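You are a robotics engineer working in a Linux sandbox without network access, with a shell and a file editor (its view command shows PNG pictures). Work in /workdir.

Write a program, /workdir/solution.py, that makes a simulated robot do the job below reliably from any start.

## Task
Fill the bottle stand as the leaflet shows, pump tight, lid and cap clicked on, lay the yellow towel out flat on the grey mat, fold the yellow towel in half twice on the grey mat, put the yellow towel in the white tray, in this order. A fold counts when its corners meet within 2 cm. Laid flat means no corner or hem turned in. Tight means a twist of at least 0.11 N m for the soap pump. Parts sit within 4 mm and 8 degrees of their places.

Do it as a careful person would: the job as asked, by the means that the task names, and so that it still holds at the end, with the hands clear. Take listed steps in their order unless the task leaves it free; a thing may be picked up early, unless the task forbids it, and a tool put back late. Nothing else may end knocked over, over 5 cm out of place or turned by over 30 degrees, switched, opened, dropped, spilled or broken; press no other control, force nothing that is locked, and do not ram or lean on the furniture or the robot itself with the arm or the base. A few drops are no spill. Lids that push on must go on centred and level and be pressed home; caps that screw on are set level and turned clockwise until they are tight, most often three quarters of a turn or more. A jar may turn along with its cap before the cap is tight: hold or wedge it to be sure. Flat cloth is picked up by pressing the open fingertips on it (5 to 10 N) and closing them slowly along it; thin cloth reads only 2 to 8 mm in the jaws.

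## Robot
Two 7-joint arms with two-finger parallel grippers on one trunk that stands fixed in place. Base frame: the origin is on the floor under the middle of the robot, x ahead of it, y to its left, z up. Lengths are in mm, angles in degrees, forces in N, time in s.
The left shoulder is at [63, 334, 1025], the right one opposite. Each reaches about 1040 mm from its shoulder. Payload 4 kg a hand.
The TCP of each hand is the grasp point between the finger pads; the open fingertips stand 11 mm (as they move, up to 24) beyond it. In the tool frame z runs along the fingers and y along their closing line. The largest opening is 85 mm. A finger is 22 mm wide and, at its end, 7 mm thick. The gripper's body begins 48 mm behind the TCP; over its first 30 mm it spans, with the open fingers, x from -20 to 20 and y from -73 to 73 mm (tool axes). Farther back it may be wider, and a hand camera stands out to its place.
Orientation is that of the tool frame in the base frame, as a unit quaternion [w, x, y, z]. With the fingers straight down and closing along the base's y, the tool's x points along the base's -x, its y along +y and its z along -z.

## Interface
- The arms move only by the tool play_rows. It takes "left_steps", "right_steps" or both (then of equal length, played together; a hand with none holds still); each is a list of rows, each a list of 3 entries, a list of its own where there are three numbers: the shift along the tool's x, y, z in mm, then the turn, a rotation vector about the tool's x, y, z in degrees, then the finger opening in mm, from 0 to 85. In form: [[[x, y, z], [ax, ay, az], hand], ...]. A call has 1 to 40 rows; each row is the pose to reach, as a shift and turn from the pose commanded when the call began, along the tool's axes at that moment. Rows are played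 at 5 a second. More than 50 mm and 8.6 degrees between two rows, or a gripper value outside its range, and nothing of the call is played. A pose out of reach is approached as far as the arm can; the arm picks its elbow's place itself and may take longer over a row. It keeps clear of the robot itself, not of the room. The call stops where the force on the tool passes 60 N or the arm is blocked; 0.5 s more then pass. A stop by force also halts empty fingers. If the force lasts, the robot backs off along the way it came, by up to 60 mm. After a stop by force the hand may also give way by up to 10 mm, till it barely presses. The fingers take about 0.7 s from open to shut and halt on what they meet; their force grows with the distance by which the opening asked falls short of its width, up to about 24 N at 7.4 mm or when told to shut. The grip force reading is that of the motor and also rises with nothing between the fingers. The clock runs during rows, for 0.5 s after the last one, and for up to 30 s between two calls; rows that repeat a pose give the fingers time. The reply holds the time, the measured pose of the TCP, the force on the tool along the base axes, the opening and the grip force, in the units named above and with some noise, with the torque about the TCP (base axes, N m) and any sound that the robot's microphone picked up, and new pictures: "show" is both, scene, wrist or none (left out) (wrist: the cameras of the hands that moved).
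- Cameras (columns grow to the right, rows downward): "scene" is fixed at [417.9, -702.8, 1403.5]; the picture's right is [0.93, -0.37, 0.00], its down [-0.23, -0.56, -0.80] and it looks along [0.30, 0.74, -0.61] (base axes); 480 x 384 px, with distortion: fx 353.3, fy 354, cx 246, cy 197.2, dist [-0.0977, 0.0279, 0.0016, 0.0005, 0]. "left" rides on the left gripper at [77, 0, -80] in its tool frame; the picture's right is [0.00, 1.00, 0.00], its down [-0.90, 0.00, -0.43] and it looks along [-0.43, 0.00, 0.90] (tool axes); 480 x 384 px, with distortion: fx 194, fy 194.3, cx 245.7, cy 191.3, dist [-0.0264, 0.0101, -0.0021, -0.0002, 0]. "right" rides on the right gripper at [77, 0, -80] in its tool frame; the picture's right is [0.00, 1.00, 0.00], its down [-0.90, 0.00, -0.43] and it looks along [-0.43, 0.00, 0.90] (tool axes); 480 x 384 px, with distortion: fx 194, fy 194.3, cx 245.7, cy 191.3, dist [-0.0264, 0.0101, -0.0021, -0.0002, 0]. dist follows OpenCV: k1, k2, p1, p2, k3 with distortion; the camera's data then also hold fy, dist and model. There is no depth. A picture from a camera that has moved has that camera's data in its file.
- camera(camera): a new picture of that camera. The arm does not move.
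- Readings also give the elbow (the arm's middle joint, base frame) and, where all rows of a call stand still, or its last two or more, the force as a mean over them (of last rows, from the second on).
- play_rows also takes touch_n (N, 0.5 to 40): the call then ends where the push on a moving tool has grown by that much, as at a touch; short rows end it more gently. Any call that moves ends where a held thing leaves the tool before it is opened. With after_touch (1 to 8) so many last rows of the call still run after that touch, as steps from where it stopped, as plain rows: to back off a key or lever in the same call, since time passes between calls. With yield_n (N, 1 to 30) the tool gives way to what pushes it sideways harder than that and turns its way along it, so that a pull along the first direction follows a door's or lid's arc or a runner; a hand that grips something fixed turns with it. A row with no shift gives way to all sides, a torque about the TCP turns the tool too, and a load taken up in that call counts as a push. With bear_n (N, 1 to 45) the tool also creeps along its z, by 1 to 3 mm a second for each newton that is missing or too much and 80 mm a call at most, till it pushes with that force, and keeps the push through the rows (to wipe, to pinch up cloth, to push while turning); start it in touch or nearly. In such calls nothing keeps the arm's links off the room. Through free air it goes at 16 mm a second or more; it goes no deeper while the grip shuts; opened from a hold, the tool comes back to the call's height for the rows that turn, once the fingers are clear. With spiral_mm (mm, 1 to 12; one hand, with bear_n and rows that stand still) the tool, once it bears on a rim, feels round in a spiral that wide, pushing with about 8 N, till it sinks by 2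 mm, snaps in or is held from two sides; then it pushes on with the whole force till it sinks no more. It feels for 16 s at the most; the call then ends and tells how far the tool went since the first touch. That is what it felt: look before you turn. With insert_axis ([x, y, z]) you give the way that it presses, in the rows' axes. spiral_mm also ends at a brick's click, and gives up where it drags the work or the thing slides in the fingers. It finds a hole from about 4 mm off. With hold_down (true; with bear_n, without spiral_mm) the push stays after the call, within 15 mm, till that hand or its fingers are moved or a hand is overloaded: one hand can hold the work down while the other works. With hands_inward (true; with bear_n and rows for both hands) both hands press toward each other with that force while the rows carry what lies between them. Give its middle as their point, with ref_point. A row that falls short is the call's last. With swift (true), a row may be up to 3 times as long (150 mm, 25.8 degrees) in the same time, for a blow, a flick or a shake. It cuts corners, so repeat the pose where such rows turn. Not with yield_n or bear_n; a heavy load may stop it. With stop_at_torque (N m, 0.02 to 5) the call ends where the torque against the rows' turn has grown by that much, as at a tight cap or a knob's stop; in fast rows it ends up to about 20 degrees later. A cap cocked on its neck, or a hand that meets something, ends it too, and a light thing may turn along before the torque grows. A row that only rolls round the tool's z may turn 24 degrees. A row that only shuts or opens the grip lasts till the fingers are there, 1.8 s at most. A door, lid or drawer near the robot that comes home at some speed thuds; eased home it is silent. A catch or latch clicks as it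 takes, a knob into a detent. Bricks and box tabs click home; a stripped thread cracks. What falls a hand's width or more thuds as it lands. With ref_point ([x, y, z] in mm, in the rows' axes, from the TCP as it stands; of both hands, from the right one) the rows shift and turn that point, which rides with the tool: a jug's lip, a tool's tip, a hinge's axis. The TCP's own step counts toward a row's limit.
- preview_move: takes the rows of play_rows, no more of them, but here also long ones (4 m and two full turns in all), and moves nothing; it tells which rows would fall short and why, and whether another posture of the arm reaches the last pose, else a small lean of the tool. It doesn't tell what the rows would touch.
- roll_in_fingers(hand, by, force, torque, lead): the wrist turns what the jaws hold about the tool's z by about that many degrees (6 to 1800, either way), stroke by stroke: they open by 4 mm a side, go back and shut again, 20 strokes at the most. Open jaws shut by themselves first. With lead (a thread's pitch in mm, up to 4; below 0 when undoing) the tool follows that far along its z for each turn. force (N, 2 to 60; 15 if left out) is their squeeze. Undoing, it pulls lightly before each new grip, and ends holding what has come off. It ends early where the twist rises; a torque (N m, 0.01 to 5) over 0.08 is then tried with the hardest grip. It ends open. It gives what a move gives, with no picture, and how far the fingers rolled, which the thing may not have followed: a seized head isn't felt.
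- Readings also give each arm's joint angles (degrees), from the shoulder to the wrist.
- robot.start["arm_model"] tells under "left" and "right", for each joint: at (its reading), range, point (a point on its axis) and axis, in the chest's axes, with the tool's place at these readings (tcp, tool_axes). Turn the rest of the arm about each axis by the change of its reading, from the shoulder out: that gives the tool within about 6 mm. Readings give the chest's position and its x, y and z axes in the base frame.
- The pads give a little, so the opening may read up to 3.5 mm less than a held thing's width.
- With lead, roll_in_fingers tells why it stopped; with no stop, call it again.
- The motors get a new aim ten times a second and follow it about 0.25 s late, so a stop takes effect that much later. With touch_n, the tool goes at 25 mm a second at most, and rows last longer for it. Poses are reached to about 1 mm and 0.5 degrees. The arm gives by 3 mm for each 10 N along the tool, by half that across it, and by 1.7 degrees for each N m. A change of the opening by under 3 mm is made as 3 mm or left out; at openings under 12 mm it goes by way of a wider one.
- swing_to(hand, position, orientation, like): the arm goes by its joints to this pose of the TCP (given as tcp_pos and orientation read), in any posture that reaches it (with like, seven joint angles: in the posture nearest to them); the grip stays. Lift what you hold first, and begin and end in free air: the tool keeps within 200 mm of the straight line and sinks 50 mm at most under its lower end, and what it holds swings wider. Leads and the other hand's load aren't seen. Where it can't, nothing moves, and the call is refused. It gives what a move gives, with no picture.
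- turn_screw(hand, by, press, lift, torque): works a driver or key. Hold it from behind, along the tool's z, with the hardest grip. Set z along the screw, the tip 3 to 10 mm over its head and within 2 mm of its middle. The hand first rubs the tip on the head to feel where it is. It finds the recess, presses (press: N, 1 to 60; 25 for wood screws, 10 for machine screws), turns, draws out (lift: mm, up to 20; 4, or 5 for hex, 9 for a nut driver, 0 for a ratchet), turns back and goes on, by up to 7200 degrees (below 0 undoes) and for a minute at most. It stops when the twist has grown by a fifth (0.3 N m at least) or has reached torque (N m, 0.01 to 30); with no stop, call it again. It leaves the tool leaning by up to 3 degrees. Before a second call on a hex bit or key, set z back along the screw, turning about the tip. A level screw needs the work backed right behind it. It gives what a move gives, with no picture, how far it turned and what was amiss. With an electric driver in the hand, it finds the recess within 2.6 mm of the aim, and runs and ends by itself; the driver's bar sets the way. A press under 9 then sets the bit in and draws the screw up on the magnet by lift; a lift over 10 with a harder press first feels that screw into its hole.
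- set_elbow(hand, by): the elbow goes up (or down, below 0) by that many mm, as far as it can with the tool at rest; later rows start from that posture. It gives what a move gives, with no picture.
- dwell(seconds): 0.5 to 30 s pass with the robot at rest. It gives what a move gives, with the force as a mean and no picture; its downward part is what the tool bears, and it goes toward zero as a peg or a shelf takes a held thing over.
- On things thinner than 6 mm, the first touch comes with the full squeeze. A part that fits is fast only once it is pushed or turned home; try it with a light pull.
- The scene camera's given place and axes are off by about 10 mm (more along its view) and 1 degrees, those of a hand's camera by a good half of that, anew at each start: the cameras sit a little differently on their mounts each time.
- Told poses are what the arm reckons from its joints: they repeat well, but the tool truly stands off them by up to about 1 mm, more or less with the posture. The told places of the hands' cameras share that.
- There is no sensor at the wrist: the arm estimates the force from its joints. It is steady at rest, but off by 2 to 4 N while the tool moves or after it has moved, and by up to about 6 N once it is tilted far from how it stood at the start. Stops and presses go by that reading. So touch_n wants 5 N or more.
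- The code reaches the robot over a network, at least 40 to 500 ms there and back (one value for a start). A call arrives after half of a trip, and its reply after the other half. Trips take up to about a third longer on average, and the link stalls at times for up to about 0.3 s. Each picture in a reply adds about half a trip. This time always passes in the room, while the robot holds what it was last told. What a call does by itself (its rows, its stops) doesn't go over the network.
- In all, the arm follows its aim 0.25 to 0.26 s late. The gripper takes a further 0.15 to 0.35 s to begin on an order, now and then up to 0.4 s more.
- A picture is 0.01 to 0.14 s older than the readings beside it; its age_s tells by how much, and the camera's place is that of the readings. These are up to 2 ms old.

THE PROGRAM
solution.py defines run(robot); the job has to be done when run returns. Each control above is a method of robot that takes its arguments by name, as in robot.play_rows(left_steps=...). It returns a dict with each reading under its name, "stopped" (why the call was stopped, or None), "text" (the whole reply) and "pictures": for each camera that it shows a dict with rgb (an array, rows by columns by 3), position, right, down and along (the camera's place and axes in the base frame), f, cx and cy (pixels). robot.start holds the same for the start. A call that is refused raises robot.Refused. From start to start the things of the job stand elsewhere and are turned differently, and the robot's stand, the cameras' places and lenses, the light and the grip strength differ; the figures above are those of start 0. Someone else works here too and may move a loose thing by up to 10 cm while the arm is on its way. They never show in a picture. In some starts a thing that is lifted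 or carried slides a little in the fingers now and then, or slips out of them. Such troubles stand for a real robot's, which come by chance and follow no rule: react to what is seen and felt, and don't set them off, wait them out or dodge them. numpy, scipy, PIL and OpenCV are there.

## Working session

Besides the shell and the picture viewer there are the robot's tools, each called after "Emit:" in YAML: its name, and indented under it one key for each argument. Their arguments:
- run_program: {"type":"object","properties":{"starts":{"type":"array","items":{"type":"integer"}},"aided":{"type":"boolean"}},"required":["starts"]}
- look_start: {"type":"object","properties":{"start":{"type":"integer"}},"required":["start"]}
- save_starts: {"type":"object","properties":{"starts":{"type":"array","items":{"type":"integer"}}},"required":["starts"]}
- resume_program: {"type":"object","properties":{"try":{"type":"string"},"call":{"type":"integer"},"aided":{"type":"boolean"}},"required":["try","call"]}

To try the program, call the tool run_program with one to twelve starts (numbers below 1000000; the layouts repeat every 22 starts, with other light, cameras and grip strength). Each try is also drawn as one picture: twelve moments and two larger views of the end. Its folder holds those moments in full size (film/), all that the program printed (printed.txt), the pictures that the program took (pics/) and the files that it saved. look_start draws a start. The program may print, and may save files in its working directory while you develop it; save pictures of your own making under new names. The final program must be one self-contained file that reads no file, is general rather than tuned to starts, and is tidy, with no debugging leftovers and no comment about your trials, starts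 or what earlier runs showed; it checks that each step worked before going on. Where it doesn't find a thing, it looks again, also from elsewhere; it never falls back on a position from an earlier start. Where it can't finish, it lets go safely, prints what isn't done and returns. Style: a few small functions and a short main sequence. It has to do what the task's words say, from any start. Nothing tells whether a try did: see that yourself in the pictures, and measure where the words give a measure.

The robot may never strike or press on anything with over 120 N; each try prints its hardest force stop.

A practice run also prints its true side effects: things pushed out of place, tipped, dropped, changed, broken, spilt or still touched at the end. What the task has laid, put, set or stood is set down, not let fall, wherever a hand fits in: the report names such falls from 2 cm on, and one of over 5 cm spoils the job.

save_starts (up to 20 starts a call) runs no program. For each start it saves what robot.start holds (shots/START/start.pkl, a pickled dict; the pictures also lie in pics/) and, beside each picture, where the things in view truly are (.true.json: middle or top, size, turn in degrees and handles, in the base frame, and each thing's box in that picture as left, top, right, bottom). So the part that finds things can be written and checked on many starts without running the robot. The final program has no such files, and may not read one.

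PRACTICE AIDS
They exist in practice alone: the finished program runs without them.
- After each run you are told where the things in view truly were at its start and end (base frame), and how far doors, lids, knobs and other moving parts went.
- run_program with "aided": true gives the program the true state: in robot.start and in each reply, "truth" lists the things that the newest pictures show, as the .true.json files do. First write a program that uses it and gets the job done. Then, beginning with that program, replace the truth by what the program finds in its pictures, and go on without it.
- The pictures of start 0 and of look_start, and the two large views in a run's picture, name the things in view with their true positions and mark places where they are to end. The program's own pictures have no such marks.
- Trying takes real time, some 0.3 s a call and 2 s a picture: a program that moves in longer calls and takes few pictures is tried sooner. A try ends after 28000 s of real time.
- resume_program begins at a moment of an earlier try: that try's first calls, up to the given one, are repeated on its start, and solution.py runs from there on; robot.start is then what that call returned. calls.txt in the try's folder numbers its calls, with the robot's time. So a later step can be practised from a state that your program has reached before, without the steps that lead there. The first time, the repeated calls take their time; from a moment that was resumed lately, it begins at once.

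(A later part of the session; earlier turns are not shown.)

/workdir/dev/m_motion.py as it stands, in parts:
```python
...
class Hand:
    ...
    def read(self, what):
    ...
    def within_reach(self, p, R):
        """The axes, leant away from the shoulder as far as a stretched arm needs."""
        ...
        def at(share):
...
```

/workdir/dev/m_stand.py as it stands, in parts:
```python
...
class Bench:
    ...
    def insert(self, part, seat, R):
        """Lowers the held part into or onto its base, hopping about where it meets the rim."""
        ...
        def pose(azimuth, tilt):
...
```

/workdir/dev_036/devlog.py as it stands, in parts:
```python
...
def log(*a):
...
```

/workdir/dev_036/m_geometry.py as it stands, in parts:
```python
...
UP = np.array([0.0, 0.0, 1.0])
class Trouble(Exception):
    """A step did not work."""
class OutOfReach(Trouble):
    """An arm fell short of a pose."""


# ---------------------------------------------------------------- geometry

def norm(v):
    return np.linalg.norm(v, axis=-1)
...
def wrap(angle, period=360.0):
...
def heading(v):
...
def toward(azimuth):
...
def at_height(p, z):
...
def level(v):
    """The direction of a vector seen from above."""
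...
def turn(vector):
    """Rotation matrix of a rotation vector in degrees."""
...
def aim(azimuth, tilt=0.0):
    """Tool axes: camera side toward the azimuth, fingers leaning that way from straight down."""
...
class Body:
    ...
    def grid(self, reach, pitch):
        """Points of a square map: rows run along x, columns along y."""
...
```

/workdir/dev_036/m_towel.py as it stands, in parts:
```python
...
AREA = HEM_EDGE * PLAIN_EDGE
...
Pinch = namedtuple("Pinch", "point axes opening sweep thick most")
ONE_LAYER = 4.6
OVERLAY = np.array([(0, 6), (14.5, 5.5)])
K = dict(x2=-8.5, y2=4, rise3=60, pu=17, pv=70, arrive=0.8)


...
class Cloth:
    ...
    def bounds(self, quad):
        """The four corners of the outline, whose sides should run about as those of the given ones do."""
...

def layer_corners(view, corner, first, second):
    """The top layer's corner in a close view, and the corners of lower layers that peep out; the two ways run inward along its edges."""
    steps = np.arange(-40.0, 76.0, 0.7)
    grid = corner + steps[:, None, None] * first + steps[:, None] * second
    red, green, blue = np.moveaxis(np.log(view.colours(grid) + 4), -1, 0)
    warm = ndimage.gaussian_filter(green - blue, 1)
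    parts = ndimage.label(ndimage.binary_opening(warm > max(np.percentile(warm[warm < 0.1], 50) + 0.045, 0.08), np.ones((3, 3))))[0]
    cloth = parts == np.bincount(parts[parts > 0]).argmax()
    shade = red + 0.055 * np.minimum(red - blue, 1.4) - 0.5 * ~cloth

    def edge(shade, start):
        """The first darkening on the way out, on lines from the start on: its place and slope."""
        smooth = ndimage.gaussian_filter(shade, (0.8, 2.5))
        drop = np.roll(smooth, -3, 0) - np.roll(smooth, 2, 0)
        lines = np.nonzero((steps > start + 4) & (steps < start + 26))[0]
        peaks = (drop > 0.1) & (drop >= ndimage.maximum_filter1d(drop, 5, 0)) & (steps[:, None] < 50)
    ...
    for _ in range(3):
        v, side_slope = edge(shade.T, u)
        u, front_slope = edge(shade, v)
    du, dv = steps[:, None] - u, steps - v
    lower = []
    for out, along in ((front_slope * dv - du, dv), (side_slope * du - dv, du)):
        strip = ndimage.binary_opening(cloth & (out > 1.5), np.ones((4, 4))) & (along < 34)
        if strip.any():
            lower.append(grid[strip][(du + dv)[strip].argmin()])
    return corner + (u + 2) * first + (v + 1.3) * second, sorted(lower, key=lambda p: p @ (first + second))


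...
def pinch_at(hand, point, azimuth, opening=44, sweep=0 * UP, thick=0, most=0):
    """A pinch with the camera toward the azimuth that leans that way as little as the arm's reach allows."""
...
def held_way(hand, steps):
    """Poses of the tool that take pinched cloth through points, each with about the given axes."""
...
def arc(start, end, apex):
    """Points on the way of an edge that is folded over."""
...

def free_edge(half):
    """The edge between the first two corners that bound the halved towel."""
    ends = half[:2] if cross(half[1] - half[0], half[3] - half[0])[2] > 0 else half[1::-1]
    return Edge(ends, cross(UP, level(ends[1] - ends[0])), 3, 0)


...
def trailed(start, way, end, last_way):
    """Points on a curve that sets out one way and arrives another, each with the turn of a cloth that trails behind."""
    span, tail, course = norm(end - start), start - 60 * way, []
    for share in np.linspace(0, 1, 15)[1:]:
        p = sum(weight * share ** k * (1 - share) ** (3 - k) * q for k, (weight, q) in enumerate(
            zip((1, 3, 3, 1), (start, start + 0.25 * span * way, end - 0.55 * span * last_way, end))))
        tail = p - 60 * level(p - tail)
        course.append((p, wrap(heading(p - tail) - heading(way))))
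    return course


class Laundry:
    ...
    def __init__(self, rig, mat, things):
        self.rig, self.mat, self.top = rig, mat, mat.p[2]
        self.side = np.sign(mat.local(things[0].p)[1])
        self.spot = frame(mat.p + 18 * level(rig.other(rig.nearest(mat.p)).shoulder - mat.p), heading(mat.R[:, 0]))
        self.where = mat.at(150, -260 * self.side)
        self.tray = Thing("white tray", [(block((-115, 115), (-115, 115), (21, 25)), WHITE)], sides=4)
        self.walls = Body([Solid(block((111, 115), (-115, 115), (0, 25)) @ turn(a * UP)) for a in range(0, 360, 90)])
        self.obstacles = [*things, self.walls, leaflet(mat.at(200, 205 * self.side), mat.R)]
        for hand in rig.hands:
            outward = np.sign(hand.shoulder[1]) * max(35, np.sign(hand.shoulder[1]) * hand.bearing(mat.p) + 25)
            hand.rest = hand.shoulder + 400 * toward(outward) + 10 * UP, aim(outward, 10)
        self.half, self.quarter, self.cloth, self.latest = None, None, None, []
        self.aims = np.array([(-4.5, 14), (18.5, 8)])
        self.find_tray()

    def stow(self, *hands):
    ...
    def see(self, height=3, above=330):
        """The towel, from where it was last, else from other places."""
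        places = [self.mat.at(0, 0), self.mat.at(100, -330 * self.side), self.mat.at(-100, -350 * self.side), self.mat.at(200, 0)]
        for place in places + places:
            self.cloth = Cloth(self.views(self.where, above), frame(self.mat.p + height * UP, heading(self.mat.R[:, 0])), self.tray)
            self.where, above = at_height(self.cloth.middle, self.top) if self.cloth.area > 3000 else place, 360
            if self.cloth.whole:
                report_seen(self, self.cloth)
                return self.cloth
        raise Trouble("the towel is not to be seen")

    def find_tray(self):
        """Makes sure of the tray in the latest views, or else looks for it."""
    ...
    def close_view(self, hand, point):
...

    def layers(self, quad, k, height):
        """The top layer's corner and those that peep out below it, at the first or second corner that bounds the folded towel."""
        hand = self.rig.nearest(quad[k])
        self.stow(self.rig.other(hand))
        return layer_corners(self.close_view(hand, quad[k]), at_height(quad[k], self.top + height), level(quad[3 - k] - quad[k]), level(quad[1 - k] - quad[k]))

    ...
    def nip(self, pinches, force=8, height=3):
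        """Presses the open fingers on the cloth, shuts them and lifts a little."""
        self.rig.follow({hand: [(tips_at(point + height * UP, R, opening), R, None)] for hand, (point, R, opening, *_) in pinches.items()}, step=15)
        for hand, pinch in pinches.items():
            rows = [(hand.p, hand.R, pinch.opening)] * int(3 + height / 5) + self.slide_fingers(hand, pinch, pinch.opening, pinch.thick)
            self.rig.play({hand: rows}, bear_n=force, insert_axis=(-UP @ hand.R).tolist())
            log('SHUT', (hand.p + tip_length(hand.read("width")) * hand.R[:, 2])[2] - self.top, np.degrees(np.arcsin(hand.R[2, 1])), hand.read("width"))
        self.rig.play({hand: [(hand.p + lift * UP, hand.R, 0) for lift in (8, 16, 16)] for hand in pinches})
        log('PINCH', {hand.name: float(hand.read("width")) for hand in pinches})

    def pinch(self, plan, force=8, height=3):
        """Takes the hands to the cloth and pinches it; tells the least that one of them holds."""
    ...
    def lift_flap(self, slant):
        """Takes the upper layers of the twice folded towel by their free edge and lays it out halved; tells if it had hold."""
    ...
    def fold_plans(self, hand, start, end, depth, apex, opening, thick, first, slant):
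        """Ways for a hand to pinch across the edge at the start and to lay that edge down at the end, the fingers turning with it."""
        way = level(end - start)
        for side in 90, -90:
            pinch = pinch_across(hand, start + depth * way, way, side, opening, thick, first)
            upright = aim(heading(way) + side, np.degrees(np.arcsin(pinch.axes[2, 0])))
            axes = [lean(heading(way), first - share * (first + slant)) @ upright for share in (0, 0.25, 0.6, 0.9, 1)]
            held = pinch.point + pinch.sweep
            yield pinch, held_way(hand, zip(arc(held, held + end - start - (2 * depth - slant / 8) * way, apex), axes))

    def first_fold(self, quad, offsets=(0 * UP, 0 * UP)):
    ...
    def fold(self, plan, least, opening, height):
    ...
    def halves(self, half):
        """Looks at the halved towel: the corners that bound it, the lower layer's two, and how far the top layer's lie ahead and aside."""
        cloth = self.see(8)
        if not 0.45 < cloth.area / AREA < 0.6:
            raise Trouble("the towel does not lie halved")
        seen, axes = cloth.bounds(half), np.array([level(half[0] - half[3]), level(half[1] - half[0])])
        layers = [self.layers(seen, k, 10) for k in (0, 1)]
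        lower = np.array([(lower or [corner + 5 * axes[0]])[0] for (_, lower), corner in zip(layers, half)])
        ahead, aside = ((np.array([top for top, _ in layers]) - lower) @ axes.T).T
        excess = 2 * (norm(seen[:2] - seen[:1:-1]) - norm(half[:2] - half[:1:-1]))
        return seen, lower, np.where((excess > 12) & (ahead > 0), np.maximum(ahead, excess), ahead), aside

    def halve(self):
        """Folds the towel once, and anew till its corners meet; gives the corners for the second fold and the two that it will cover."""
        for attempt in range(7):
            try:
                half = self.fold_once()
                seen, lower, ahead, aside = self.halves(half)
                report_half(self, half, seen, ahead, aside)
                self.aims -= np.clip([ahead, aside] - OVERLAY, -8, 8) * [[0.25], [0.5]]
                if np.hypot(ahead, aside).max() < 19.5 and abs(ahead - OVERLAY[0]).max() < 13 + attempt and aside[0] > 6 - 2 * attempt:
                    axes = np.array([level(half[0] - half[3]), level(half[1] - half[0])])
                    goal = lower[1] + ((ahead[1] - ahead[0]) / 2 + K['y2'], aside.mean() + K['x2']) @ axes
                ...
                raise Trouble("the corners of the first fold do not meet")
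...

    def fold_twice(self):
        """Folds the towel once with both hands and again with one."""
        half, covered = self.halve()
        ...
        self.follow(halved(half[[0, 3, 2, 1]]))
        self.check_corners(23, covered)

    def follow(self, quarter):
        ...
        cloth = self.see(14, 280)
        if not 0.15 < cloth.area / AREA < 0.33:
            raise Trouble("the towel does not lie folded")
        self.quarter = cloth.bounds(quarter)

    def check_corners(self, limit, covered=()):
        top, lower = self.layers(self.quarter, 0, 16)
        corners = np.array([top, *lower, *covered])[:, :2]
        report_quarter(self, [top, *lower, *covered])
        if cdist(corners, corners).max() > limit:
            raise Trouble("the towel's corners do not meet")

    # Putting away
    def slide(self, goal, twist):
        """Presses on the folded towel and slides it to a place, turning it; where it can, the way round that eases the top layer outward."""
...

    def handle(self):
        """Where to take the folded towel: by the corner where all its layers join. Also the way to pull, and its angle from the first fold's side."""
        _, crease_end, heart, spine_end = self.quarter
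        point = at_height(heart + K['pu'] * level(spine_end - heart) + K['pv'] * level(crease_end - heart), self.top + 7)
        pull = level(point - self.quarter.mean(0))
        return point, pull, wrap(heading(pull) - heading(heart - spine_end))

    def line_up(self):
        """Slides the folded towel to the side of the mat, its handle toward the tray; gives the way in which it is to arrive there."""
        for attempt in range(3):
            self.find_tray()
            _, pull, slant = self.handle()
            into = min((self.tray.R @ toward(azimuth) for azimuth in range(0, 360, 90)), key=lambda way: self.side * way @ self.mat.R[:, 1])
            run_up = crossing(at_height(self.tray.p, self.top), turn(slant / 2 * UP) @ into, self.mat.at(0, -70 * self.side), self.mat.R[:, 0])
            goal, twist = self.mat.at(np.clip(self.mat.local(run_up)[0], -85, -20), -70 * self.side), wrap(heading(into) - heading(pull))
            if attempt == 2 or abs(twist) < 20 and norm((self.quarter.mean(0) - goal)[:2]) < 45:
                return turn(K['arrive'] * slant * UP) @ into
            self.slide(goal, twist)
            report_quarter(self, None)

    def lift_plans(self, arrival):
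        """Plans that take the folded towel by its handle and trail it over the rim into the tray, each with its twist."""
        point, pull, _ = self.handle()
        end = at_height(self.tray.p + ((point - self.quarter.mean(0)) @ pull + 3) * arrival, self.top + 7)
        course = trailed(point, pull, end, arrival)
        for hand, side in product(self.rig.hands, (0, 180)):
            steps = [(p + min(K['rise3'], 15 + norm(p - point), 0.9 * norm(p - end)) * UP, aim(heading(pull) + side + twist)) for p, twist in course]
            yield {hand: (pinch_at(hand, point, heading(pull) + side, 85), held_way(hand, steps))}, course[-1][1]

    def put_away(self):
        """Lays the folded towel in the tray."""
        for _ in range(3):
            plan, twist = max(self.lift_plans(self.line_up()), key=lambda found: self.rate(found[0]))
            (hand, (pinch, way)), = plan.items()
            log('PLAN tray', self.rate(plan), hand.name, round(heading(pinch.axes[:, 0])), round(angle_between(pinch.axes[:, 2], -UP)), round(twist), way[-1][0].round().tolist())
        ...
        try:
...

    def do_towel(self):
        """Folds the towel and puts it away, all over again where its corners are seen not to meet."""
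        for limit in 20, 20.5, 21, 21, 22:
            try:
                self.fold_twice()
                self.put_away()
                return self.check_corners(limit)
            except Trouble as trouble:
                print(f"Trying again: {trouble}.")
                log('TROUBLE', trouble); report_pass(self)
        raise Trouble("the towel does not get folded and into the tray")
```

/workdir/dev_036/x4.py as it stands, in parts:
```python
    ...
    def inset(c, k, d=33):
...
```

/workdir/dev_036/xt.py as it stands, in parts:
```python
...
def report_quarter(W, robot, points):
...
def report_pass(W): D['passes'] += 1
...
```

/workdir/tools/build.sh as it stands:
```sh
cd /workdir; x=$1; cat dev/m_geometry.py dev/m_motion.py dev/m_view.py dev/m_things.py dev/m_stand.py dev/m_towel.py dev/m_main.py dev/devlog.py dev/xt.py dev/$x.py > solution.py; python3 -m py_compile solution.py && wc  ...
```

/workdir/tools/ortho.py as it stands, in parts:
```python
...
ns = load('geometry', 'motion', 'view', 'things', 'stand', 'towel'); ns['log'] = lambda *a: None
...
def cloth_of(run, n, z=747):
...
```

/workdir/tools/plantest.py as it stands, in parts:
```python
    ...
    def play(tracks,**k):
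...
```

```bash
cd /workdir; cat dev/xt.py dev/x24.py dev/x23.py; cat tools/lc.py
```

```text
def tc(robot): return np.array(robot.T['yellow towel']['own_corners'])
D = dict(until=1e9, passes=0)
def aided(f):
    return lambda W, *a: f(W, W.rig.robot, *a) if W.rig.robot.truth else None
spread = lambda c: round(float(norm(c[:, None, :2] - c[None, :, :2]).max()))
def local(origin, x, y):
    F = frame(at_height(origin, 744), heading(x)); s = np.sign(F.R[:, 1] @ y)
    return lambda p: (F.local(np.asarray(p)) * (1, s, 1)).round().astype(int)
@aided
def report_seen(W, robot, cloth):
    c = tc(robot); log('SEEN', robot.n, robot.T['yellow towel']['lies_open'], f'{cloth.area / 292 / 312:.2f}', c[:, :2].astype(int).tolist(),
                       [(round(float(k.score), 2), int(norm(c[:, :2] - k.p[:2]).min())) for k in cloth.corners[:5]])
    if W.rig.reply['time_s'] > D['until'] and (cloth.area > 0.62 * AREA or W.rig.reply['time_s'] > D['until'] + 150): raise TimeoutError
@aided
def report_before(W, robot, ahead): D['c0'], D['ahead'] = tc(robot), np.round(ahead, 1).tolist()
@aided
def report_half(W, robot, want, seen, ahead, aside):
    c0, c1 = D['c0'], tc(robot)
    L = local(want[:2].mean(0), want[0] + want[1] - want[2] - want[3], want[1] - want[0])
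    l0 = L(c0); fix = sorted(np.argsort(l0[:, 0])[2:], key=lambda k: l0[k, 1]); mov = sorted(np.argsort(l0[:, 0])[:2], key=lambda k: l0[k, 1])
    D['order'] = [fix[1], mov[1], mov[0], fix[0]]
    log('F1', json.dumps(dict(n=robot.n, t=W.rig.reply['time_s'], v=D['v'], before=L(c0[fix + mov]).tolist(), after=L(c1[fix + mov]).tolist(), aim=D['ahead'], got=np.round([ahead, aside]).T.tolist(),
                              quad=seen.round(1).tolist(), pics=D['looks'][-2:])))
    D['last'] = None
@aided
def report_quarter(W, robot, points):
    q, c = W.quarter, tc(robot)[D['order']]
    L = local(c[0], q[0] + q[1] - q[2] - q[3], q[0] - q[1]); there = abs(W.tray.local(q.mean(0))[:2]).max() < 100
    tag = 'T' if there else 'S' if points is None else 'Q'
    log('F' + tag, json.dumps(dict(n=robot.n, t=W.rig.reply['time_s'], v=D['v'], after=L(c).tolist(), before=D['last'], spread=spread(c), got=points and L(points)[:, :2].tolist(), seen=points and spread(np.array(points)),
                                   quad=q.round(1).tolist(), pics=D['looks'][-1:] if points else [], top=robot.T['yellow towel']['top_z'], off=W.tray.local(np.array(robot.T['yellow towel']['centre']))[:2].round().tolist())))
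    D['last'] = L(c).tolist()
@aided
def report_tray(W, robot):
    k = robot.T.get('white tray'); log('TRAY', robot.n, W.tray.p, heading(W.tray.R[:, 0]), k and (k.get('centre'), k.get('yaw')))
def report_pass(W): D['passes'] += 1
D['looks'] = []; D['v'] = '-'
_close = Laundry.close_view
def close_view(self, hand, point):
    view = _close(self, hand, point); D['looks'].append(self.rig.robot.n); return view
Laundry.close_view = close_view
def towel_only(robot, rig):
    mat, views = get_ready(rig); B = Bench(rig, mat, views)
    try: Laundry(rig, mat, [B.stand]).do_towel(); log('DONE', rig.reply['time_s'])
    except Trouble as e: log('FAILED', e)
    clear_hands(rig)
def run(robot):
    robot = Spy(robot); rig = robot.rig = Rig(robot)
    try: job(robot, rig)
    except TimeoutError: log('TIME')
    except Exception: log(traceback.format_exc())

def job(robot, rig):
    D['until'] = 960
    _init = Laundry.__init__
    def init(self, *a):
        log('BOTTLES', rig.reply['time_s']); _init(self, *a)
    Laundry.__init__ = init
    log('UNDONE', do_job(rig), rig.reply['time_s']); clear_hands(rig)

LIFTS = dict(X=dict(pu=42, pv=42, rise3=45), H=dict(pu=42, pv=42, rise3=90), C=dict(pu=16, pv=75, rise3=60), D=dict(pu=18, pv=48, rise3=60, arrive=1.0))
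TOWELS = (3, 10, 13, 18, 21, 5, 8, 16, 25, 32, 35, 54)
def trials(self):
    for k in range(4):
        D['v'] = 'XHCD'[(TOWELS.index(START) + 2 * k + k // 2) % 4]; K.update({'arrive': 0.8, **LIFTS[D['v']]})
        try:
            self.fold_twice(); self.check_corners(40); self.put_away(); self.check_corners(99)
        except Trouble as trouble:
            log('TROUBLE', trouble)
        if self.rig.reply['time_s'] > D['until'] - 60: raise TimeoutError
Laundry.do_towel = trials
def job(robot, rig):
    D['until'] = 500
    towel_only(robot, rig)
import sys,json; sys.path.insert(0,'/workdir/tools')
from ortho import *
globals().update(ns)
# lc.py : layer_corners on all saved close views of halved towels; draws the outliers
def samples(runs):
  for run in runs:
    for p in sorted(glob.glob(f'/workdir/runs/{run}_start*/log.txt')):
      for l in open(p):
        if l[:3] in('F1 ','FQ ','FT '):
            d=json.loads(l[3:]); q=np.array(d['quad'])
            for k,n in enumerate(d['pics']):
                f=glob.glob(p[:-7]+f'v/{n:03d}_*.pkl')
                if f: yield l[1],f'{run}_{p.split("start")[1][:-8]}:{n}',V(f[0]),q,k
if __name__=='__main__':
  tiles=[]; E={}
  for kind,name,v,q,k in samples(sys.argv[1].split(',')):
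    t=towel(v)
    if not t: continue
    c=np.array(t['own_corners'],float); first,second=level(q[3-k]-q[k]),level(q[1-k]-q[k]); corner=at_height(q[k],744+(10 if kind=='1' else 16))
    c=c[np.argsort(norm((c-corner)[:,:2]))[:2 if kind=='1' else 4]]; c=c[np.argsort(-c[:,2])]
    top,lower=layer_corners(v,corner,first,second,*([HALVED_INSET if kind=='1' else FOLDED_INSET] if 'HALVED_INSET' in ns else []))
    A=np.c_[first,second]; e=(top-c[0])@A; el=[min(((p-x)@A for x in c[1:]),key=norm) for p in lower]
    E.setdefault(kind+str(k),[]).append(e); E.setdefault(kind+str(k)+'low',[]).extend(el)
    if norm(e)>6 or any(norm(x)>7 for x in el):
        print(kind,name,e.round(),[x.round().tolist() for x in el])
        s=np.arange(-40,76,0.45); im=np.clip(v.colours(corner+s[:,None,None]*first+s[:,None]*second),0,255).astype(np.uint8)[...,::-1].copy()
        P=lambda p:tuple(int(x) for x in (((p-corner)@A+40)/0.45)[::-1])
        for x in c: cv2.circle(im,P(x),2,(0,0,255),-1)
        cv2.circle(im,P(top),5,(255,0,0),1)
        for x in lower: cv2.circle(im,P(x),5,(0,160,0),1)
        cv2.putText(im,kind+' '+name,(4,14),0,0.5,(0,0,255),1); tiles.append(im)
  for k,e in sorted(E.items()): e=np.array(e); ok=norm(e)<7; print(k,len(e),(~ok).sum(),e[ok].mean(0).round(1),e[ok].std(0).round(1))
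  while len(tiles)%5: tiles.append(np.zeros_like(tiles[0]))
  cv2.imwrite('/tmp/z.png',np.vstack([np.hstack(tiles[i:i+5]) for i in range(0,len(tiles),5)]))
```

```bash
cd /workdir; python3 tools/lc.py 034,035,036 2>&1 | tail -22; python3 - <<'EOF'
p='dev/m_towel.py'; s=open(p).read()
s=s.replace("def layer_corners(view, corner, first, second):","def layer_corners(view, corner, first, second, inset):")
s=s.replace("""    parts = ndimage.label(ndimage.binary_opening(warm > max(np.percentile(warm[warm < 0.1], 50) + 0.045, 0.08), np.ones((3, 3))))[0]
""","""    tinted = ndimage.binary_opening((warm > max(np.percentile(warm[warm < 0.1], 50) + 0.045, 0.08)) & (red > np.log(49)), np.ones((3, 3)))
    parts = ndimage.label(cv2.morphologyEx(tinted.astype(np.uint8), cv2.MORPH_CLOSE, np.ones((17, 17))))[0]
""")
s=s.replace("lower.append(grid[strip][(du + dv)[strip].argmin()])","lower.append(grid[strip][(du + dv)[strip].argmin()] + 0.7 * (first + second))")
s=s.replace("return corner + (u + 2) * first + (v + 1.3) * second, sorted","return corner + (u + inset[0]) * first + (v + inset[1]) * second, sorted")
s=s.replace("ONE_LAYER = 4.6\n","ONE_LAYER = 4.6\nHALVED_INSET, FOLDED_INSET = (2.7, 1.2), (0.1, 2.0)\n")
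s=s.replace("def layers(self, quad, k, height):","def layers(self, quad, k, height, inset):")
s=s.replace("""        return layer_corners(self.close_view(hand, quad[k]), at_height(quad[k], self.top + height), level(quad[3 - k] - quad[k]), level(quad[1 - k] - quad[k]))""",
"""        ways = level(quad[3 - k] - quad[k]), level(quad[1 - k] - quad[k])
        return layer_corners(self.close_view(hand, quad[k]), at_height(quad[k], self.top + height), *ways, inset)""")
s=s.replace("self.layers(seen, k, 10)","self.layers(seen, k, 10, HALVED_INSET)").replace("self.layers(self.quarter, 0, 16)","self.layers(self.quarter, 0, 16, FOLDED_INSET)")
open(p,'w').write(s)
EOF
head -12 tools/ortho.py; sh tools/build.sh x24;  python3 tools/lc.py 034,035,036 2>&1 | tail -22
```

```text
Q 034_21:129 [ 17. -52.] [[-1.0, 1.0], [4.0, -13.0]]
1 034_25:226 [ 1. -3.] [[-0.0, 7.0]]
T 034_3:214 [-12.  -8.] [[-0.0, 9.0]]
1 035_16:94 [-2.  0.] [[-0.0, -1.0], [-10.0, 38.0]]
1 035_21:216 [ 31. -13.] [[-30.0, 15.0]]
T 035_25:224 [22. 54.] [[0.0, 1.0], [0.0, 1.0]]
T 035_3:121 [1. 1.] [[-1.0, 0.0], [-6.0, -4.0]]
1 036_102:447 [ 1. 18.] [[-12.0, -7.0]]
10 47 0 [-0.8  0.5] [1.3 1.3]
10low 52 1 [-0.6 -0.1] [1.3 1.2]
11 47 2 [-0.6 -0.2] [1.7 1.3]
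11low 17 3 [-0.8 -0.6] [0.9 1.1]
Q0 23 1 [ 2.3 -1.1] [1.1 1.6]
Q0low 30 1 [-1.5 -0.8] [0.9 1.2]
T0 19 2 [ 1.4 -0.1] [1.3 1.1]
T0low 25 2 [-0.2 -0.1] [1.8 1. ]
import sys, glob, cv2, numpy as np
sys.path.insert(0, '/workdir/dev')
from lib import *
ns = load('geometry', 'motion', 'view', 'things', 'stand', 'towel'); ns['log'] = lambda *a: None
def V(f):
    d = pk(f); return view_of(ns, f, d['mount'], d['gain'])
def pair(run, n):
    fs = sorted(glob.glob(f'/workdir/runs/{run}/v/*.pkl'), key=lambda f: int(f.split('/')[-1].split('_')[0])); i = next(k for k, f in enumerate(fs) if int(f.split('/')[-1].split('_')[0]) == n)
    return [V(f) for f in fs[i - 1:i + 1]]
def towel(v): return next((t for t in v.truth or [] if t['name'] == 'yellow towel'), None)
def scene(run, z=747):
    st = int(run.split('start')[1]) % 22; T = shot(st)[1]; tr = T['white tray']; m = T['grey mat']; m = m.get('centre') or m['top']
2086 solution.py
Q 034_21:129 [ 15. -51.] [[-1.0, 2.0], [4.0, -12.0]]
1 034_25:226 [ 1. -3.] [[1.0, 8.0]]
T 034_3:214 [-14.  -7.] [[1.0, 9.0]]
T 035_10:137 [ 0. -1.] [[-0.0, -7.0], [6.0, -10.0]]
T 035_18:104 [-1.  1.] [[-1.0, 1.0], [24.0, -3.0]]
1 035_21:216 [ 31. -13.] [[-30.0, 16.0]]
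T 035_25:224 [20. 54.] [[1.0, 1.0], [1.0, 1.0]]
T 035_3:121 [-1.  3.] [[-1.0, 1.0], [-9.0, -1.0]]
T 035_32:120 [-2.  0.] [[-4.0, -1.0], [13.0, -10.0]]
10 47 0 [-0.   0.4] [1.2 1.2]
10low 51 0 [0.1 0.6] [1.3 1.2]
11 47 1 [ 0.2 -0.2] [1.6 1.3]
11low 16 2 [0.1 0.1] [1.1 1.1]
Q0 23 1 [ 0.4 -0.5] [1.1 1.7]
Q0low 30 1 [-0.8 -0.1] [0.9 1.2]
T0 19 2 [-0.5  0.6] [1.3 1.2]
T0low 28 6 [-0.2  0.4] [1.6 1.3]
```

View /tmp/z.png

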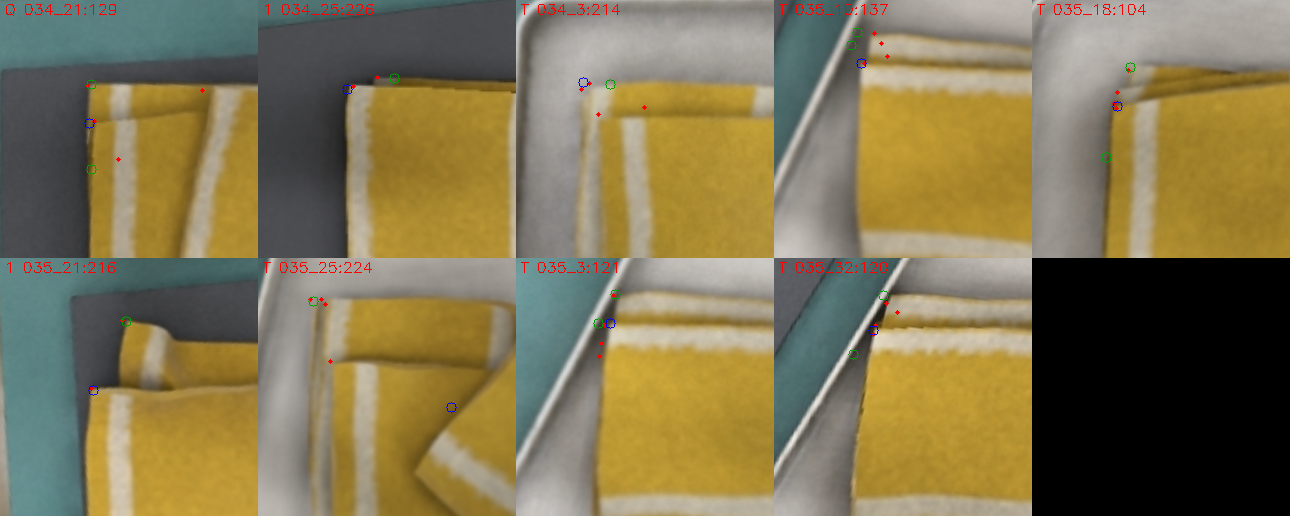

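```bash
cd /workdir; python3 - <<'EOF'
p='dev/m_towel.py'; s=open(p).read()
s=s.replace("""    parts = ndimage.label(cv2.morphologyEx(tinted.astype(np.uint8), cv2.MORPH_CLOSE, np.ones((17, 17))))[0]
""","""    glare = (cv2.morphologyEx(tinted.astype(np.uint8), cv2.MORPH_CLOSE, np.ones((17, 17))) > 0) & (red > np.median(red[tinted]) - 0.1)
    parts = ndimage.label(tinted | glare)[0]
""")
open(p,'w').write(s)
EOF
python3 tools/lc.py 034,035,036 2>&1 | tail -22
```

```text
Q 034_21:129 [ 15. -51.] [[-1.0, 2.0], [4.0, -12.0]]
1 034_25:226 [ 1. -3.] [[1.0, 8.0]]
T 034_3:214 [-14.  -7.] [[1.0, 9.0]]
1 035_21:216 [ 31. -13.] [[-30.0, 16.0]]
T 035_25:224 [20. 54.] [[1.0, 1.0], [1.0, 1.0]]
10 47 0 [0.  0.4] [1.3 1.2]
10low 51 0 [0.1 0.5] [1.3 1.2]
11 47 1 [ 0.2 -0.2] [1.6 1.2]
11low 16 2 [-0.1  0.1] [0.9 1.1]
Q0 23 1 [ 0.4 -0.4] [1.1 1.6]
Q0low 30 1 [-0.8 -0.1] [0.9 1.2]
T0 19 2 [-0.5  0.7] [1.3 1.1]
T0low 25 1 [-0.   0.4] [1.9 1.3]
```

```bash
cd /workdir; cat tools/ortho.py | sed -n 12,30p; grep -h -A0 "PLAN fold" runs/036_start10[0-3]/log.txt | cut -c1-150; grep -h "^F1 " runs/036_start100/log.txt | cut -c1-330
```

```text
    st = int(run.split('start')[1]) % 22; T = shot(st)[1]; tr = T['white tray']; m = T['grey mat']; m = m.get('centre') or m['top']
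    return ns['frame']((m[0], m[1], z), -45 if st in (18, 21) else 0), ns['frame']((tr.get('centre') or tr['top']), tr['yaw'])
def cloth_of(run, n, z=747):
    vs = pair(run, n); return ns['Cloth'](vs, *scene(run, z)), vs
def ortho(run, n, size=250, pitch=1.25, z=747, text=''):
    cl, vs = cloth_of(run, n, z); t = towel(vs[1]) or towel(vs[0])
    c = cl.middle if cl.area > 3000 else np.array(t['centre'])
    F = ns['frame']((c[0], c[1], z), ns['heading'](cl.plane.R[:, 0])); g = F.grid(size, pitch)[::-1, ::-1]
    v = max(vs, key=lambda v: v.shows(cl.ring).sum())
    im = np.clip(v.colours(g), 0, 255).astype(np.uint8)[..., ::-1].copy()
    P = lambda p: tuple(int(x) for x in ((size - F.local(np.array(p, float))[[1, 0]]) / pitch))
    if t:
        for k, p in enumerate(t['own_corners']): cv2.circle(im, P(p), 2, (0, 0, 255), -1); cv2.putText(im, str(k), P(p), 0, 0.5, (0, 0, 255), 1)
    for k in cl.corners[:5] if size > 150 else []:
        if k.score > 0: cv2.circle(im, P(k.p), 6, (255, 100, 0), 1); cv2.putText(im, f'{k.score:.1f}', P(k.p - k.inward * 22 + F.R @ (-5, 12, 0)), 0, 0.4, (255, 255, 255), 1)
    if os.environ.get('E'):
        for e in sorted(cl.edges(), key=lambda e: -e.score)[:4]:
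            cv2.line(im, P(e.ends[0]), P(e.ends[1]), (255, 0, 255), 1); cv2.putText(im, f'{e.score:.2f}', P(e.ends.mean(0) + e.inward * 20), 0, 0.45, (160, 0, 0), 1)
    cv2.putText(im, f"{run.split('start')[1]}:{n} o={t and t['lies_open']} a={cl.area / 292 / 312:.2f} {text}", (3, 12), 0, 0.45, (0, 255, 255), 1)
PLAN fold 0.34 -2.92 [('left', 87, 0, 0, 8), ('right', 89, 0, 0, 16)]
--
PLAN fold 0.29 -88.87 [('left', 2, 9, 30, 26)]
--
PLAN fold 0.33 -2.81 [('left', 87, 0, 0, 4), ('right', 89, 0, 0, 18)]
--
PLAN fold 0.33 -2.1 [('left', 88, 0, 0, 8), ('right', 89, 0, 0, 18)]
--
PLAN fold 0.3 -85.54 [('left', 4, 8, 30, 24)]
--
PLAN fold 0.31 8.49 [('left', 98, 0, 0, 4), ('right', 100, 0, 0, 22)]
--
PLAN fold 0.21 98.52 [('right', 6, 18, 30, 47)]
F1 {"n": 398, "t": 856.4, "v": "-", "before": [[2, -157, 3], [-3, 155, 3], [-284, -155, 6], [-294, 154, 3]], "after": [[3, -160, 3], [1, 155, 3], [5, -146, 19], [10, 161, 18]], "aim": [[-4.5, 14.0], [18.5, 8.0]], "got": [[4.0, 16.0], [7.0, 4.0]], "quad": [[844.4, 216.1, 751.6], [849.2, -97.3, 751.6], [705.8, -97.6, 751.6], [698.
```

```bash
cd /workdir; cat > /tmp/oc.py <<'EOF'
import sys,json; sys.path.insert(0,'/workdir/tools')
from ortho import *
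out=[]
for run in ('034','035'):
  for p in sorted(glob.glob(f'/workdir/runs/{run}_start*/log.txt')):
    last=None; r=p.split('/')[-2]
    for l in open(p):
      if l.startswith('SEEN'): last=int(l.split()[1])
      if l[:3] in('FQ ','FT '):
        d=json.loads(l[3:]); q=np.array(d['quad'])
        try: cl,vs=cloth_of(r,last,758)
        except Exception as e: continue
        g=ns['cdist'](q[:,:2],cl.ring[:,:2]).min(1)
        out.append((l[1],d['v'],r,last,g.round().astype(int).tolist(),d['spread'],round(cl.area/292/312,3)))
for o in sorted(out,key=lambda o:-max(o[4]))[:14]: print(*o)
print(len(out), np.percentile([max(o[4]) for o in out],[25,50,75]))
EOF
python3 /tmp/oc.py
```

```text
T S 034_start8 173 [3, 23, 4, 11] 47 0.187
T N 034_start13 168 [8, 2, 6, 17] 18 0.162
T X 035_start25 222 [3, 4, 5, 16] 29 0.187
T D 035_start18 102 [14, 4, 4, 15] 19 0.192
Q X 035_start25 188 [4, 2, 12, 3] 25 0.263
Q S 034_start32 160 [2, 11, 6, 3] 17 0.272
Q X 035_start3 93 [3, 11, 2, 5] 21 0.264
T C 035_start35 117 [3, 0, 11, 2] 13 0.209
Q H 035_start10 110 [1, 10, 1, 5] 17 0.266
Q H 035_start5 108 [3, 10, 4, 4] 15 0.263
T C 035_start8 204 [1, 10, 2, 1] 19 0.213
Q R 034_start21 127 [3, 5, 3, 9] 52 0.287
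T R 034_start3 212 [8, 7, 8, 4] 29 0.211
T S 034_start32 186 [3, 4, 5, 8] 16 0.199
30 [ 6.   7.5 10.8]
```

```bash
cd /workdir; python3 - <<'EOF'
p='dev/m_towel.py'; s=open(p).read()
def rep(a,b):
    global s
    assert s.count(a)==1,(s.count(a),a); s=s.replace(a,b)
def between(a,b,new):
    global s
    i=s.index(a); j=s.index(b,i) if b else len(s); s=s[:i]+new+s[j:]
rep("""OVERLAY = np.array([(0, 6), (14.5, 5.5)])
K = dict(x2=-8.5, y2=4, rise3=60, pu=17, pv=70, arrive=0.8)
""","""OVERLAY = np.array([(2, 0.5), (14, 5)])
TRAIL = 130
PATIENCE = 2400
""")
rep("start - 60 * way, []","start - TRAIL * way, []")
rep("tail = p - 60 * level(p - tail)","tail = p - TRAIL * level(p - tail)")
rep("""        self.half, self.quarter, self.cloth, self.latest = None, None, None, []
        self.aims = np.array([(-4.5, 14), (18.5, 8)])
        self.find_tray()
""","""        self.half, self.quarter, self.cloth, self.latest, self.flaws = None, None, None, [], []
        self.aims = np.array([(-5.5, 10), (18.5, 7)])
        self.find_tray()

    def demand(self, holds, flaw):
        \"\"\"Makes trouble of a flaw while there is time to mend it; later it is only noted.\"\"\"
        if not holds and self.rig.reply["time_s"] < PATIENCE:
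            raise Trouble(flaw)
        self.flaws += [] if holds else [flaw]
""")
rep("""        places = [self.mat.at(0, 0), self.mat.at(100""","""        if self.rig.reply["time_s"] > 1.3 * PATIENCE:
            raise Trouble("the time is up")
        places = [self.mat.at(0, 0), self.mat.at(100""")
rep("""        self.rig.play({hand: [(hand.p + lift * UP, hand.R, 0) for lift in (8, 16, 16)] for hand in pinches})
""","""        ways = {hand: UP + bool(pinch.thick) * level(pinch.sweep) / 4 for hand, pinch in pinches.items()}
        self.rig.play({hand: [(hand.p + lift * way, hand.R, 0) for lift in (8, 16, 16)] for hand, way in ways.items()})
""")
rep("""            yield pinch, held_way(hand, zip(arc(held, held + end - start - (2 * depth - slant / 8) * way, apex), axes))
""","""            goal = held + end - start - (2 * depth - slant / 8) * way
            across = hand.within_reach(goal + 30 * UP, axes[-1])[:, 0]
            yield pinch, held_way(hand, zip(arc(held, goal - 28 * across[2] * abs(across[2]) * level(across), apex), axes))
""")
rep("""        lower = np.array([(lower or [corner + 5 * axes[0]])[0] for (_, lower), corner in zip(layers, half)])
""","""        hidden = half[:2] + np.array([(-2, -1), (7, -1)]) @ axes
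        lower = np.array([(peeping or [guess])[0] for (_, peeping), guess in zip(layers, hidden)])
""")
between("""                if np.hypot(ahead, aside).max() < 19.5""","""            except Trouble as trouble:
                print(f"Trying again: {trouble}.")
                log('TROUBLE', trouble)
        raise Trouble("the first fold""","""                self.demand(np.hypot(ahead, aside).max() < 19, "the corners of the first fold do not meet")
                if attempt < 4 and self.rig.reply["time_s"] < PATIENCE and not promising(ahead, aside, attempt):
                    raise Trouble("the first fold leaves too little play for the second")
                axes = np.array([level(half[0] - half[3]), level(half[1] - half[0])])
                goal = lower[1] + ((ahead[1] - ahead[0]) / 2 + 3, aside.mean() - 8) @ axes
                return np.array([lower[0], goal, *seen[2:]]), [lower[1], lower[1] + (ahead[1] + 1.5, aside[1] + 1) @ axes]
""")
rep("""def free_edge(half):""","""def promising(ahead, aside, leeway):
    \"\"\"Whether a top layer that lies so lets all four corners meet after the second fold.\"\"\"
    return abs(ahead - OVERLAY[0]).max() < 12 + leeway and aside[0] > 6 - 2 * leeway and -4 - leeway < aside[0] - aside[1] < 20 + leeway


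def free_edge(half):""")
rep("    def fold_twice(self):\n","    def fold_twice(self, limit):\n")
rep("self.check_corners(23, covered)","self.check_corners(limit, covered)")
rep("""        if not 0.15 < cloth.area / AREA < 0.33:
            raise Trouble("the towel does not lie folded")
        self.quarter = cloth.bounds(quarter)
""","""        if not 0.15 < cloth.area / AREA < 0.33:
            raise Trouble("the towel does not lie folded")
        self.quarter = cloth.bounds(quarter)
        self.demand(cdist(self.quarter[:, :2], cloth.ring[:, :2]).min(1).max() < 20, "a corner of the folded towel is turned in")
""")
rep("""        if cdist(corners, corners).max() > limit:
            raise Trouble("the towel's corners do not meet")
""","""        self.demand(cdist(corners, corners).max() < limit, "the corners of the second fold do not meet")
""")
between("    def handle(self):","    def put_away(self):",'''    def handle(self):
        """Where to take the folded towel, near the corner where all its layers join, and the way to pull it."""
        _, crease_end, heart, spine_end = self.quarter
        point = at_height(heart + 42 * (level(spine_end - heart) + level(crease_end - heart)), self.top + 7)
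        return point, level(point - self.quarter.mean(0))

    def line_up(self):
        """Slides the folded towel to the side of the mat, its handle toward the tray."""
        goal = self.mat.at(40, -70 * self.side)
        for attempt in range(3):
            self.find_tray()
            twist = wrap(heading(self.tray.p - goal) - heading(self.handle()[1]))
            if attempt == 2 or abs(twist) < 20 and norm((self.quarter.mean(0) - goal)[:2]) < 45:
                return
            self.slide(goal, twist)
            report_quarter(self, None)

    def lift_plans(self):
        """Plans that take the folded towel by its handle and trail it over the rim along a diagonal of the tray, each with its twist."""
        point, pull = self.handle()
        diagonal = max((self.tray.R @ toward(azimuth) for azimuth in range(45, 360, 90)), key=lambda way: way @ (self.tray.p - point))
        end = at_height(self.tray.p + ((point - self.quarter.mean(0)) @ pull + 4) * diagonal, self.top + 7)
        course = min((trailed(point, pull, end, turn(beyond * UP) @ diagonal) for beyond in range(-30, 31, 10)),
                     key=lambda course: abs(wrap(heading(pull) + course[-1][1] - heading(diagonal))))
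        for hand, side in product(self.rig.hands, (0, 180)):
            steps = [(p + min(90, 15 + norm(p - point), 0.9 * norm(p - end)) * UP, aim(heading(pull) + side + twist)) for p, twist in course]
            yield {hand: (pinch_at(hand, point, heading(pull) + side, 85), held_way(hand, steps))}, course[-1][1]

''')
rep("""            plan, twist = max(self.lift_plans(self.line_up()), key""","""            self.line_up()
            plan, twist = max(self.lift_plans(), key""")
between("    def do_towel(self):",None,'''    def do_towel(self):
        """Folds the towel and puts it away, all over again where its corners are seen not to meet."""
        for attempt in range(9):
            self.flaws, limit = [], min(20, 19 + attempt / 4)
            try:
                self.fold_twice(limit + 0.5)
                self.put_away()
                self.check_corners(limit)
                break
            except Trouble as trouble:
                self.flaws = [str(trouble)]
                print(f"Trying again: {trouble}.")
                log('TROUBLE', trouble); report_pass(self)
        if self.flaws:
            raise Trouble(self.flaws[0])
''')
open(p,'w').write(s)
EOF
cat tools/plantest.py | head -60
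```

```text
import sys,time,types; sys.path.insert(0,'/workdir/tools')
from ortho import *
ns['log']=lambda *a: print('   ',*a) if a[0][:4] in('PLAN','TROU','UNHA') else None
for k in 'seen before half quarter tray pass'.split(): ns['report_'+k]=lambda *a: None
globals().update(ns)
def setup(n,dx=0,dy=0):
    s,T=shot(n); rig=Rig(types.SimpleNamespace(start=s))
    mat=frame(T['grey mat']['top'],T['grey mat']['yaw']+90); face_away(mat,90)
    things=make_things(); stand,soap,jar,gargle,cap,lid,pump,holder=things
    stand.p=at_height(mat.at(45,323),740); stand.R=mat.R
    for t,o in ((soap,(0,65,6)),(jar,(0,-2.5,6)),(gargle,(0,-69,6)),(cap,(0,-69,74)),(pump,(0,65,95))): t.p=stand.place(np.array(o,float)); t.R=mat.R
    Laundry.find_tray=lambda s: None; W=Laundry(rig,mat,[stand,soap,jar,gargle,cap,pump]); W.walls.p=W.tray.p=at_height(T['white tray']['top'],740); W.walls.R=W.tray.R=turn(T['white tray']['yaw']*UP)
    def play(tracks,**k):
        for h,t in tracks.items(): h.p,h.R,h.opening=t[-1]
    def fly(h,p,R,o,z): h.p,h.R=p,R
    rig.play,rig.fly=play,fly
    for h in rig.hands: h.read=lambda what: np.float64(6.2) if what=='width' else np.zeros(3); h.mount=np.ones(6)
    W.close_corner=lambda h,c: c
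    quad=np.array([W.spot.at(a*146+dx,b*156+dy,3) for a,b in ((-1,-1),(1,-1),(1,1),(-1,1))])
    def see(height=3,above=0):
        W.cloth=types.SimpleNamespace(area=AREA*{3:1,8:.5,14:.25}[height],bounds=lambda q:q,sides=lambda:(quad,np.zeros(4))); return W.cloth
    W.see=see
    W.layers=lambda q,k,z:(q[k]+(12*level(q[1]-q[0]) if z==10 else 0),[q[k]])
    return W,T
if __name__=='__main__':
  for n in (0,18,21,5):
    W,T=setup(n); print('START',n,W.tray.p,T['white tray']['yaw']); t0=time.time()
    half=W.halve(); h0=W.half.copy()
    cl=types.SimpleNamespace(middle=h0.mean(0),edges=lambda:[],corners=[])
    W.open_out(cl,[free_edge(h0)],(),[],True)
    W.fold_twice(); q=W.quarter.copy(); print('   chir',np.sign(cross(q[0]-q[1],q[0]-q[3])[2]),W.mat.local(q)[:,:2].round().tolist())
    for v in 'C':
        W.quarter=q.copy(); print('  ',v)
        try: W.put_away(); print('    %.1f s'%(time.time()-t0), W.tray.local(W.quarter)[:,:2].round().tolist())
        except Trouble as e: print(e)
    W.lift_flap(-3.5); h0=W.half.copy(); cl.middle=h0.mean(0); W.open_out(cl,[free_edge(h0)],(),[],True)
```

```bash
cd /workdir; python3 - <<'EOF'
p='dev/m_towel.py'; s=open(p).read()
s=s.replace("""            raise Trouble("the time is up")""","""            raise TimeUp("it took too long")""")
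open(p,'w').write(s)
p='dev/m_geometry.py'; s=open(p).read()
s=s.replace('''    """An arm fell short of a pose."""
''','''    """An arm fell short of a pose."""


class TimeUp(Exception):
    """A step has been tried for long enough."""
''')
open(p,'w').write(s)
p='dev/m_main.py'; s=open(p).read()
s=s.replace("""            step()
        except Trouble as trouble:""","""            step()
        except (Trouble, TimeUp) as trouble:""")
open(p,'w').write(s)
p='tools/plantest.py'; s=open(p).read()
s=s.replace("W.layers=lambda q,k,z:","W.layers=lambda q,k,z,i:").replace("W.fold_twice()","W.fold_twice(99)").replace("bounds=lambda q:q,","bounds=lambda q:q,ring=W.quarter,")
s=s.replace("    W.lift_flap(-3.5)","    W.lift_flap(-3.5)").replace("for n in (0,18,21,5):","for n in (0,18,21,5,3,8,13):")
open(p,'w').write(s)
EOF
python3 tools/plantest.py 2>&1 | cut -c1-170 | grep -v "PLAN lay\|chir\|^   C"
```

```text
START 0 [ 632. -280.  740.] -87.0
    PLAN fold 0.328 -3.6945981734475777 [('left', 86, 0, 0, 8), ('right', 89, 0, 0, 18)]
    PLAN fold 0.32800000000000007 -3.886944904220433 [('left', 86, 0, 0, 8), ('right', 89, 0, 0, 18)]
    PLAN fold 0.315136762999955 -89.45606906720856 [('left', 1, 8, 30, 21)]
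    PLAN slide 0.336 left -60 16 117 -1.0 [12, 10, 10, 8, 8, 8]
    PLAN tray 0.36800000000000005 right -112 8 -16 [597.0, -319.0, 775.0]
    4.7 s [[-85.0, 70.0], [63.0, 86.0], [84.0, -69.0], [-62.0, -87.0]]
    PLAN unfold 0.38566868026401097 0.31200000000000006 ['right'] [[625.0, 233.0], [625.0, -67.0]]
START 18 [ 182. -719.  740.] -138.0
    PLAN fold -0.07180134347925578 -136.24536426676835 [('left', -46, 12, 0, 29), ('right', -48, 0, 0, 0)]
    PLAN fold -0.0682079185066236 -135.6225140470552 [('left', -46, 12, 0, 29), ('right', -49, 0, 0, 0)]
    PLAN fold 0.3694714147053664 135.5806805858927 [('right', -134, 8, 30, 0)]
    PLAN slide 0.4 right 0 0 -161 -1.0 [0, 0, 0, 0, 0, 0]
    PLAN tray 0.4 right -157 0 -18 [129.0, -716.0, 775.0]
    5.0 s [[-85.0, 70.0], [74.0, 77.0], [84.0, -69.0], [-73.0, -78.0]]
    PLAN unfold 0.45640445861808854 0.386 ['right'] [[546.0, -336.0], [334.0, -548.0]]
START 21 [ 197. -708.  740.] -137.0
    PLAN fold -0.11731498434019585 -136.24536426676835 [('left', -46, 12, 0, 29), ('right', -48, 0, 0, 0)]
    PLAN fold -0.10920288198809444 -135.6225140470552 [('left', -46, 12, 0, 29), ('right', -49, 0, 0, 0)]
    PLAN fold 0.3694714147053664 135.5806805858927 [('right', -134, 8, 30, 0)]
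    PLAN slide 0.4 right 0 0 -162 -1.0 [0, 0, 0, 0, 0, 0]
    PLAN tray 0.4 right -157 0 -17 [144.0, -706.0, 775.0]
    5.0 s [[-84.0, 71.0], [75.0, 76.0], [83.0, -70.0], [-74.0, -77.0]]
    PLAN unfold 0.4566059391054287 0.386 ['right'] [[546.0, -336.0], [334.0, -548.0]]
START 5 [ 626. -435.  740.] -91.0
    PLAN fold 0.32800000000000007 1.3278101117469612 [('left', -89, 0, 0, 18), ('right', 94, 0, 0, 8)]
    PLAN fold 0.32800000000000007 0.6637195140991761 [('left', -89, 0, 0, 18), ('right', 94, 0, 0, 8)]
    PLAN fold 0.3100572435719784 89.45606906720856 [('right', -1, 9, 30, 22)]
    PLAN slide 0.35200000000000004 right 30 12 14 1.0 [10, 6, 4, 0, 0, 0]
    PLAN tray 0.4 right -117 0 -14 [588.0, -472.0, 775.0]
    4.7 s [[-82.0, 74.0], [-75.0, -75.0], [81.0, -73.0], [76.0, 75.0]]
    PLAN unfold 0.35940897798683147 0.386 ['right'] [[547.0, -25.0], [847.0, -25.0]]
START 3 [ 637. -268.  740.] -94.0
    PLAN fold 0.32800000000000007 -3.6945981734475777 [('left', 86, 0, 0, 8), ('right', -91, 0, 0, 18)]
    PLAN fold 0.32800000000000007 -3.886944904220433 [('left', 86, 0, 0, 8), ('right', 89, 0, 0, 18)]
    PLAN fold 0.3053694475928418 -89.45606906720856 [('left', 1, 9, 30, 24)]
    PLAN slide 0.336 left -60 16 117 -1.0 [12, 12, 10, 10, 10, 10]
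    PLAN tray 0.36800000000000005 right -112 8 -18 [597.0, -303.0, 775.0]
    4.7 s [[-91.0, 62.0], [55.0, 91.0], [90.0, -61.0], [-54.0, -92.0]]
    PLAN unfold 0.385027812900734 0.31200000000000006 ['right'] [[625.0, 233.0], [625.0, -67.0]]
START 8 [ 637. -283.  740.] -88.0
    PLAN fold 0.32800000000000007 -3.6945981734475777 [('left', 86, 0, 0, 8), ('right', 89, 0, 0, 18)]
    PLAN fold 0.328 -3.886944904220433 [('left', 86, 0, 0, 8), ('right', 89, 0, 0, 18)]
    PLAN fold 0.3053082468483698 -89.45606906720856 [('left', 1, 9, 30, 24)]
    PLAN slide 0.336 left -60 16 118 -1.0 [14, 12, 10, 10, 10, 10]
    PLAN tray 0.36800000000000005 right -111 8 -17 [601.0, -322.0, 775.0]
    4.8 s [[-86.0, 68.0], [61.0, 87.0], [86.0, -67.0], [-60.0, -88.0]]
    PLAN unfold 0.3857515353960068 0.31200000000000006 ['right'] [[625.0, 233.0], [625.0, -67.0]]
START 13 [ 634. -249.  740.] -87.0
    PLAN fold 0.32800000000000007 -3.6945981734475777 [('left', 86, 0, 0, 8), ('right', 89, 0, 0, 18)]
    PLAN fold 0.32800000000000007 -3.886944904220433 [('left', 86, 0, 0, 8), ('right', 89, 0, 0, 18)]
    PLAN fold 0.3087242312645718 -89.45606906720856 [('left', 1, 8, 30, 23)]
    PLAN slide 0.336 left -60 16 115 -1.0 [12, 12, 10, 10, 10, 10]
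    PLAN tray 0.36800000000000005 right -114 8 -14 [599.0, -288.0, 775.0]
    4.8 s [[-85.0, 70.0], [63.0, 86.0], [84.0, -69.0], [-63.0, -86.0]]
    PLAN unfold 0.38563694375885255 0.31200000000000006 ['right'] [[625.0, 233.0], [625.0, -67.0]]
```

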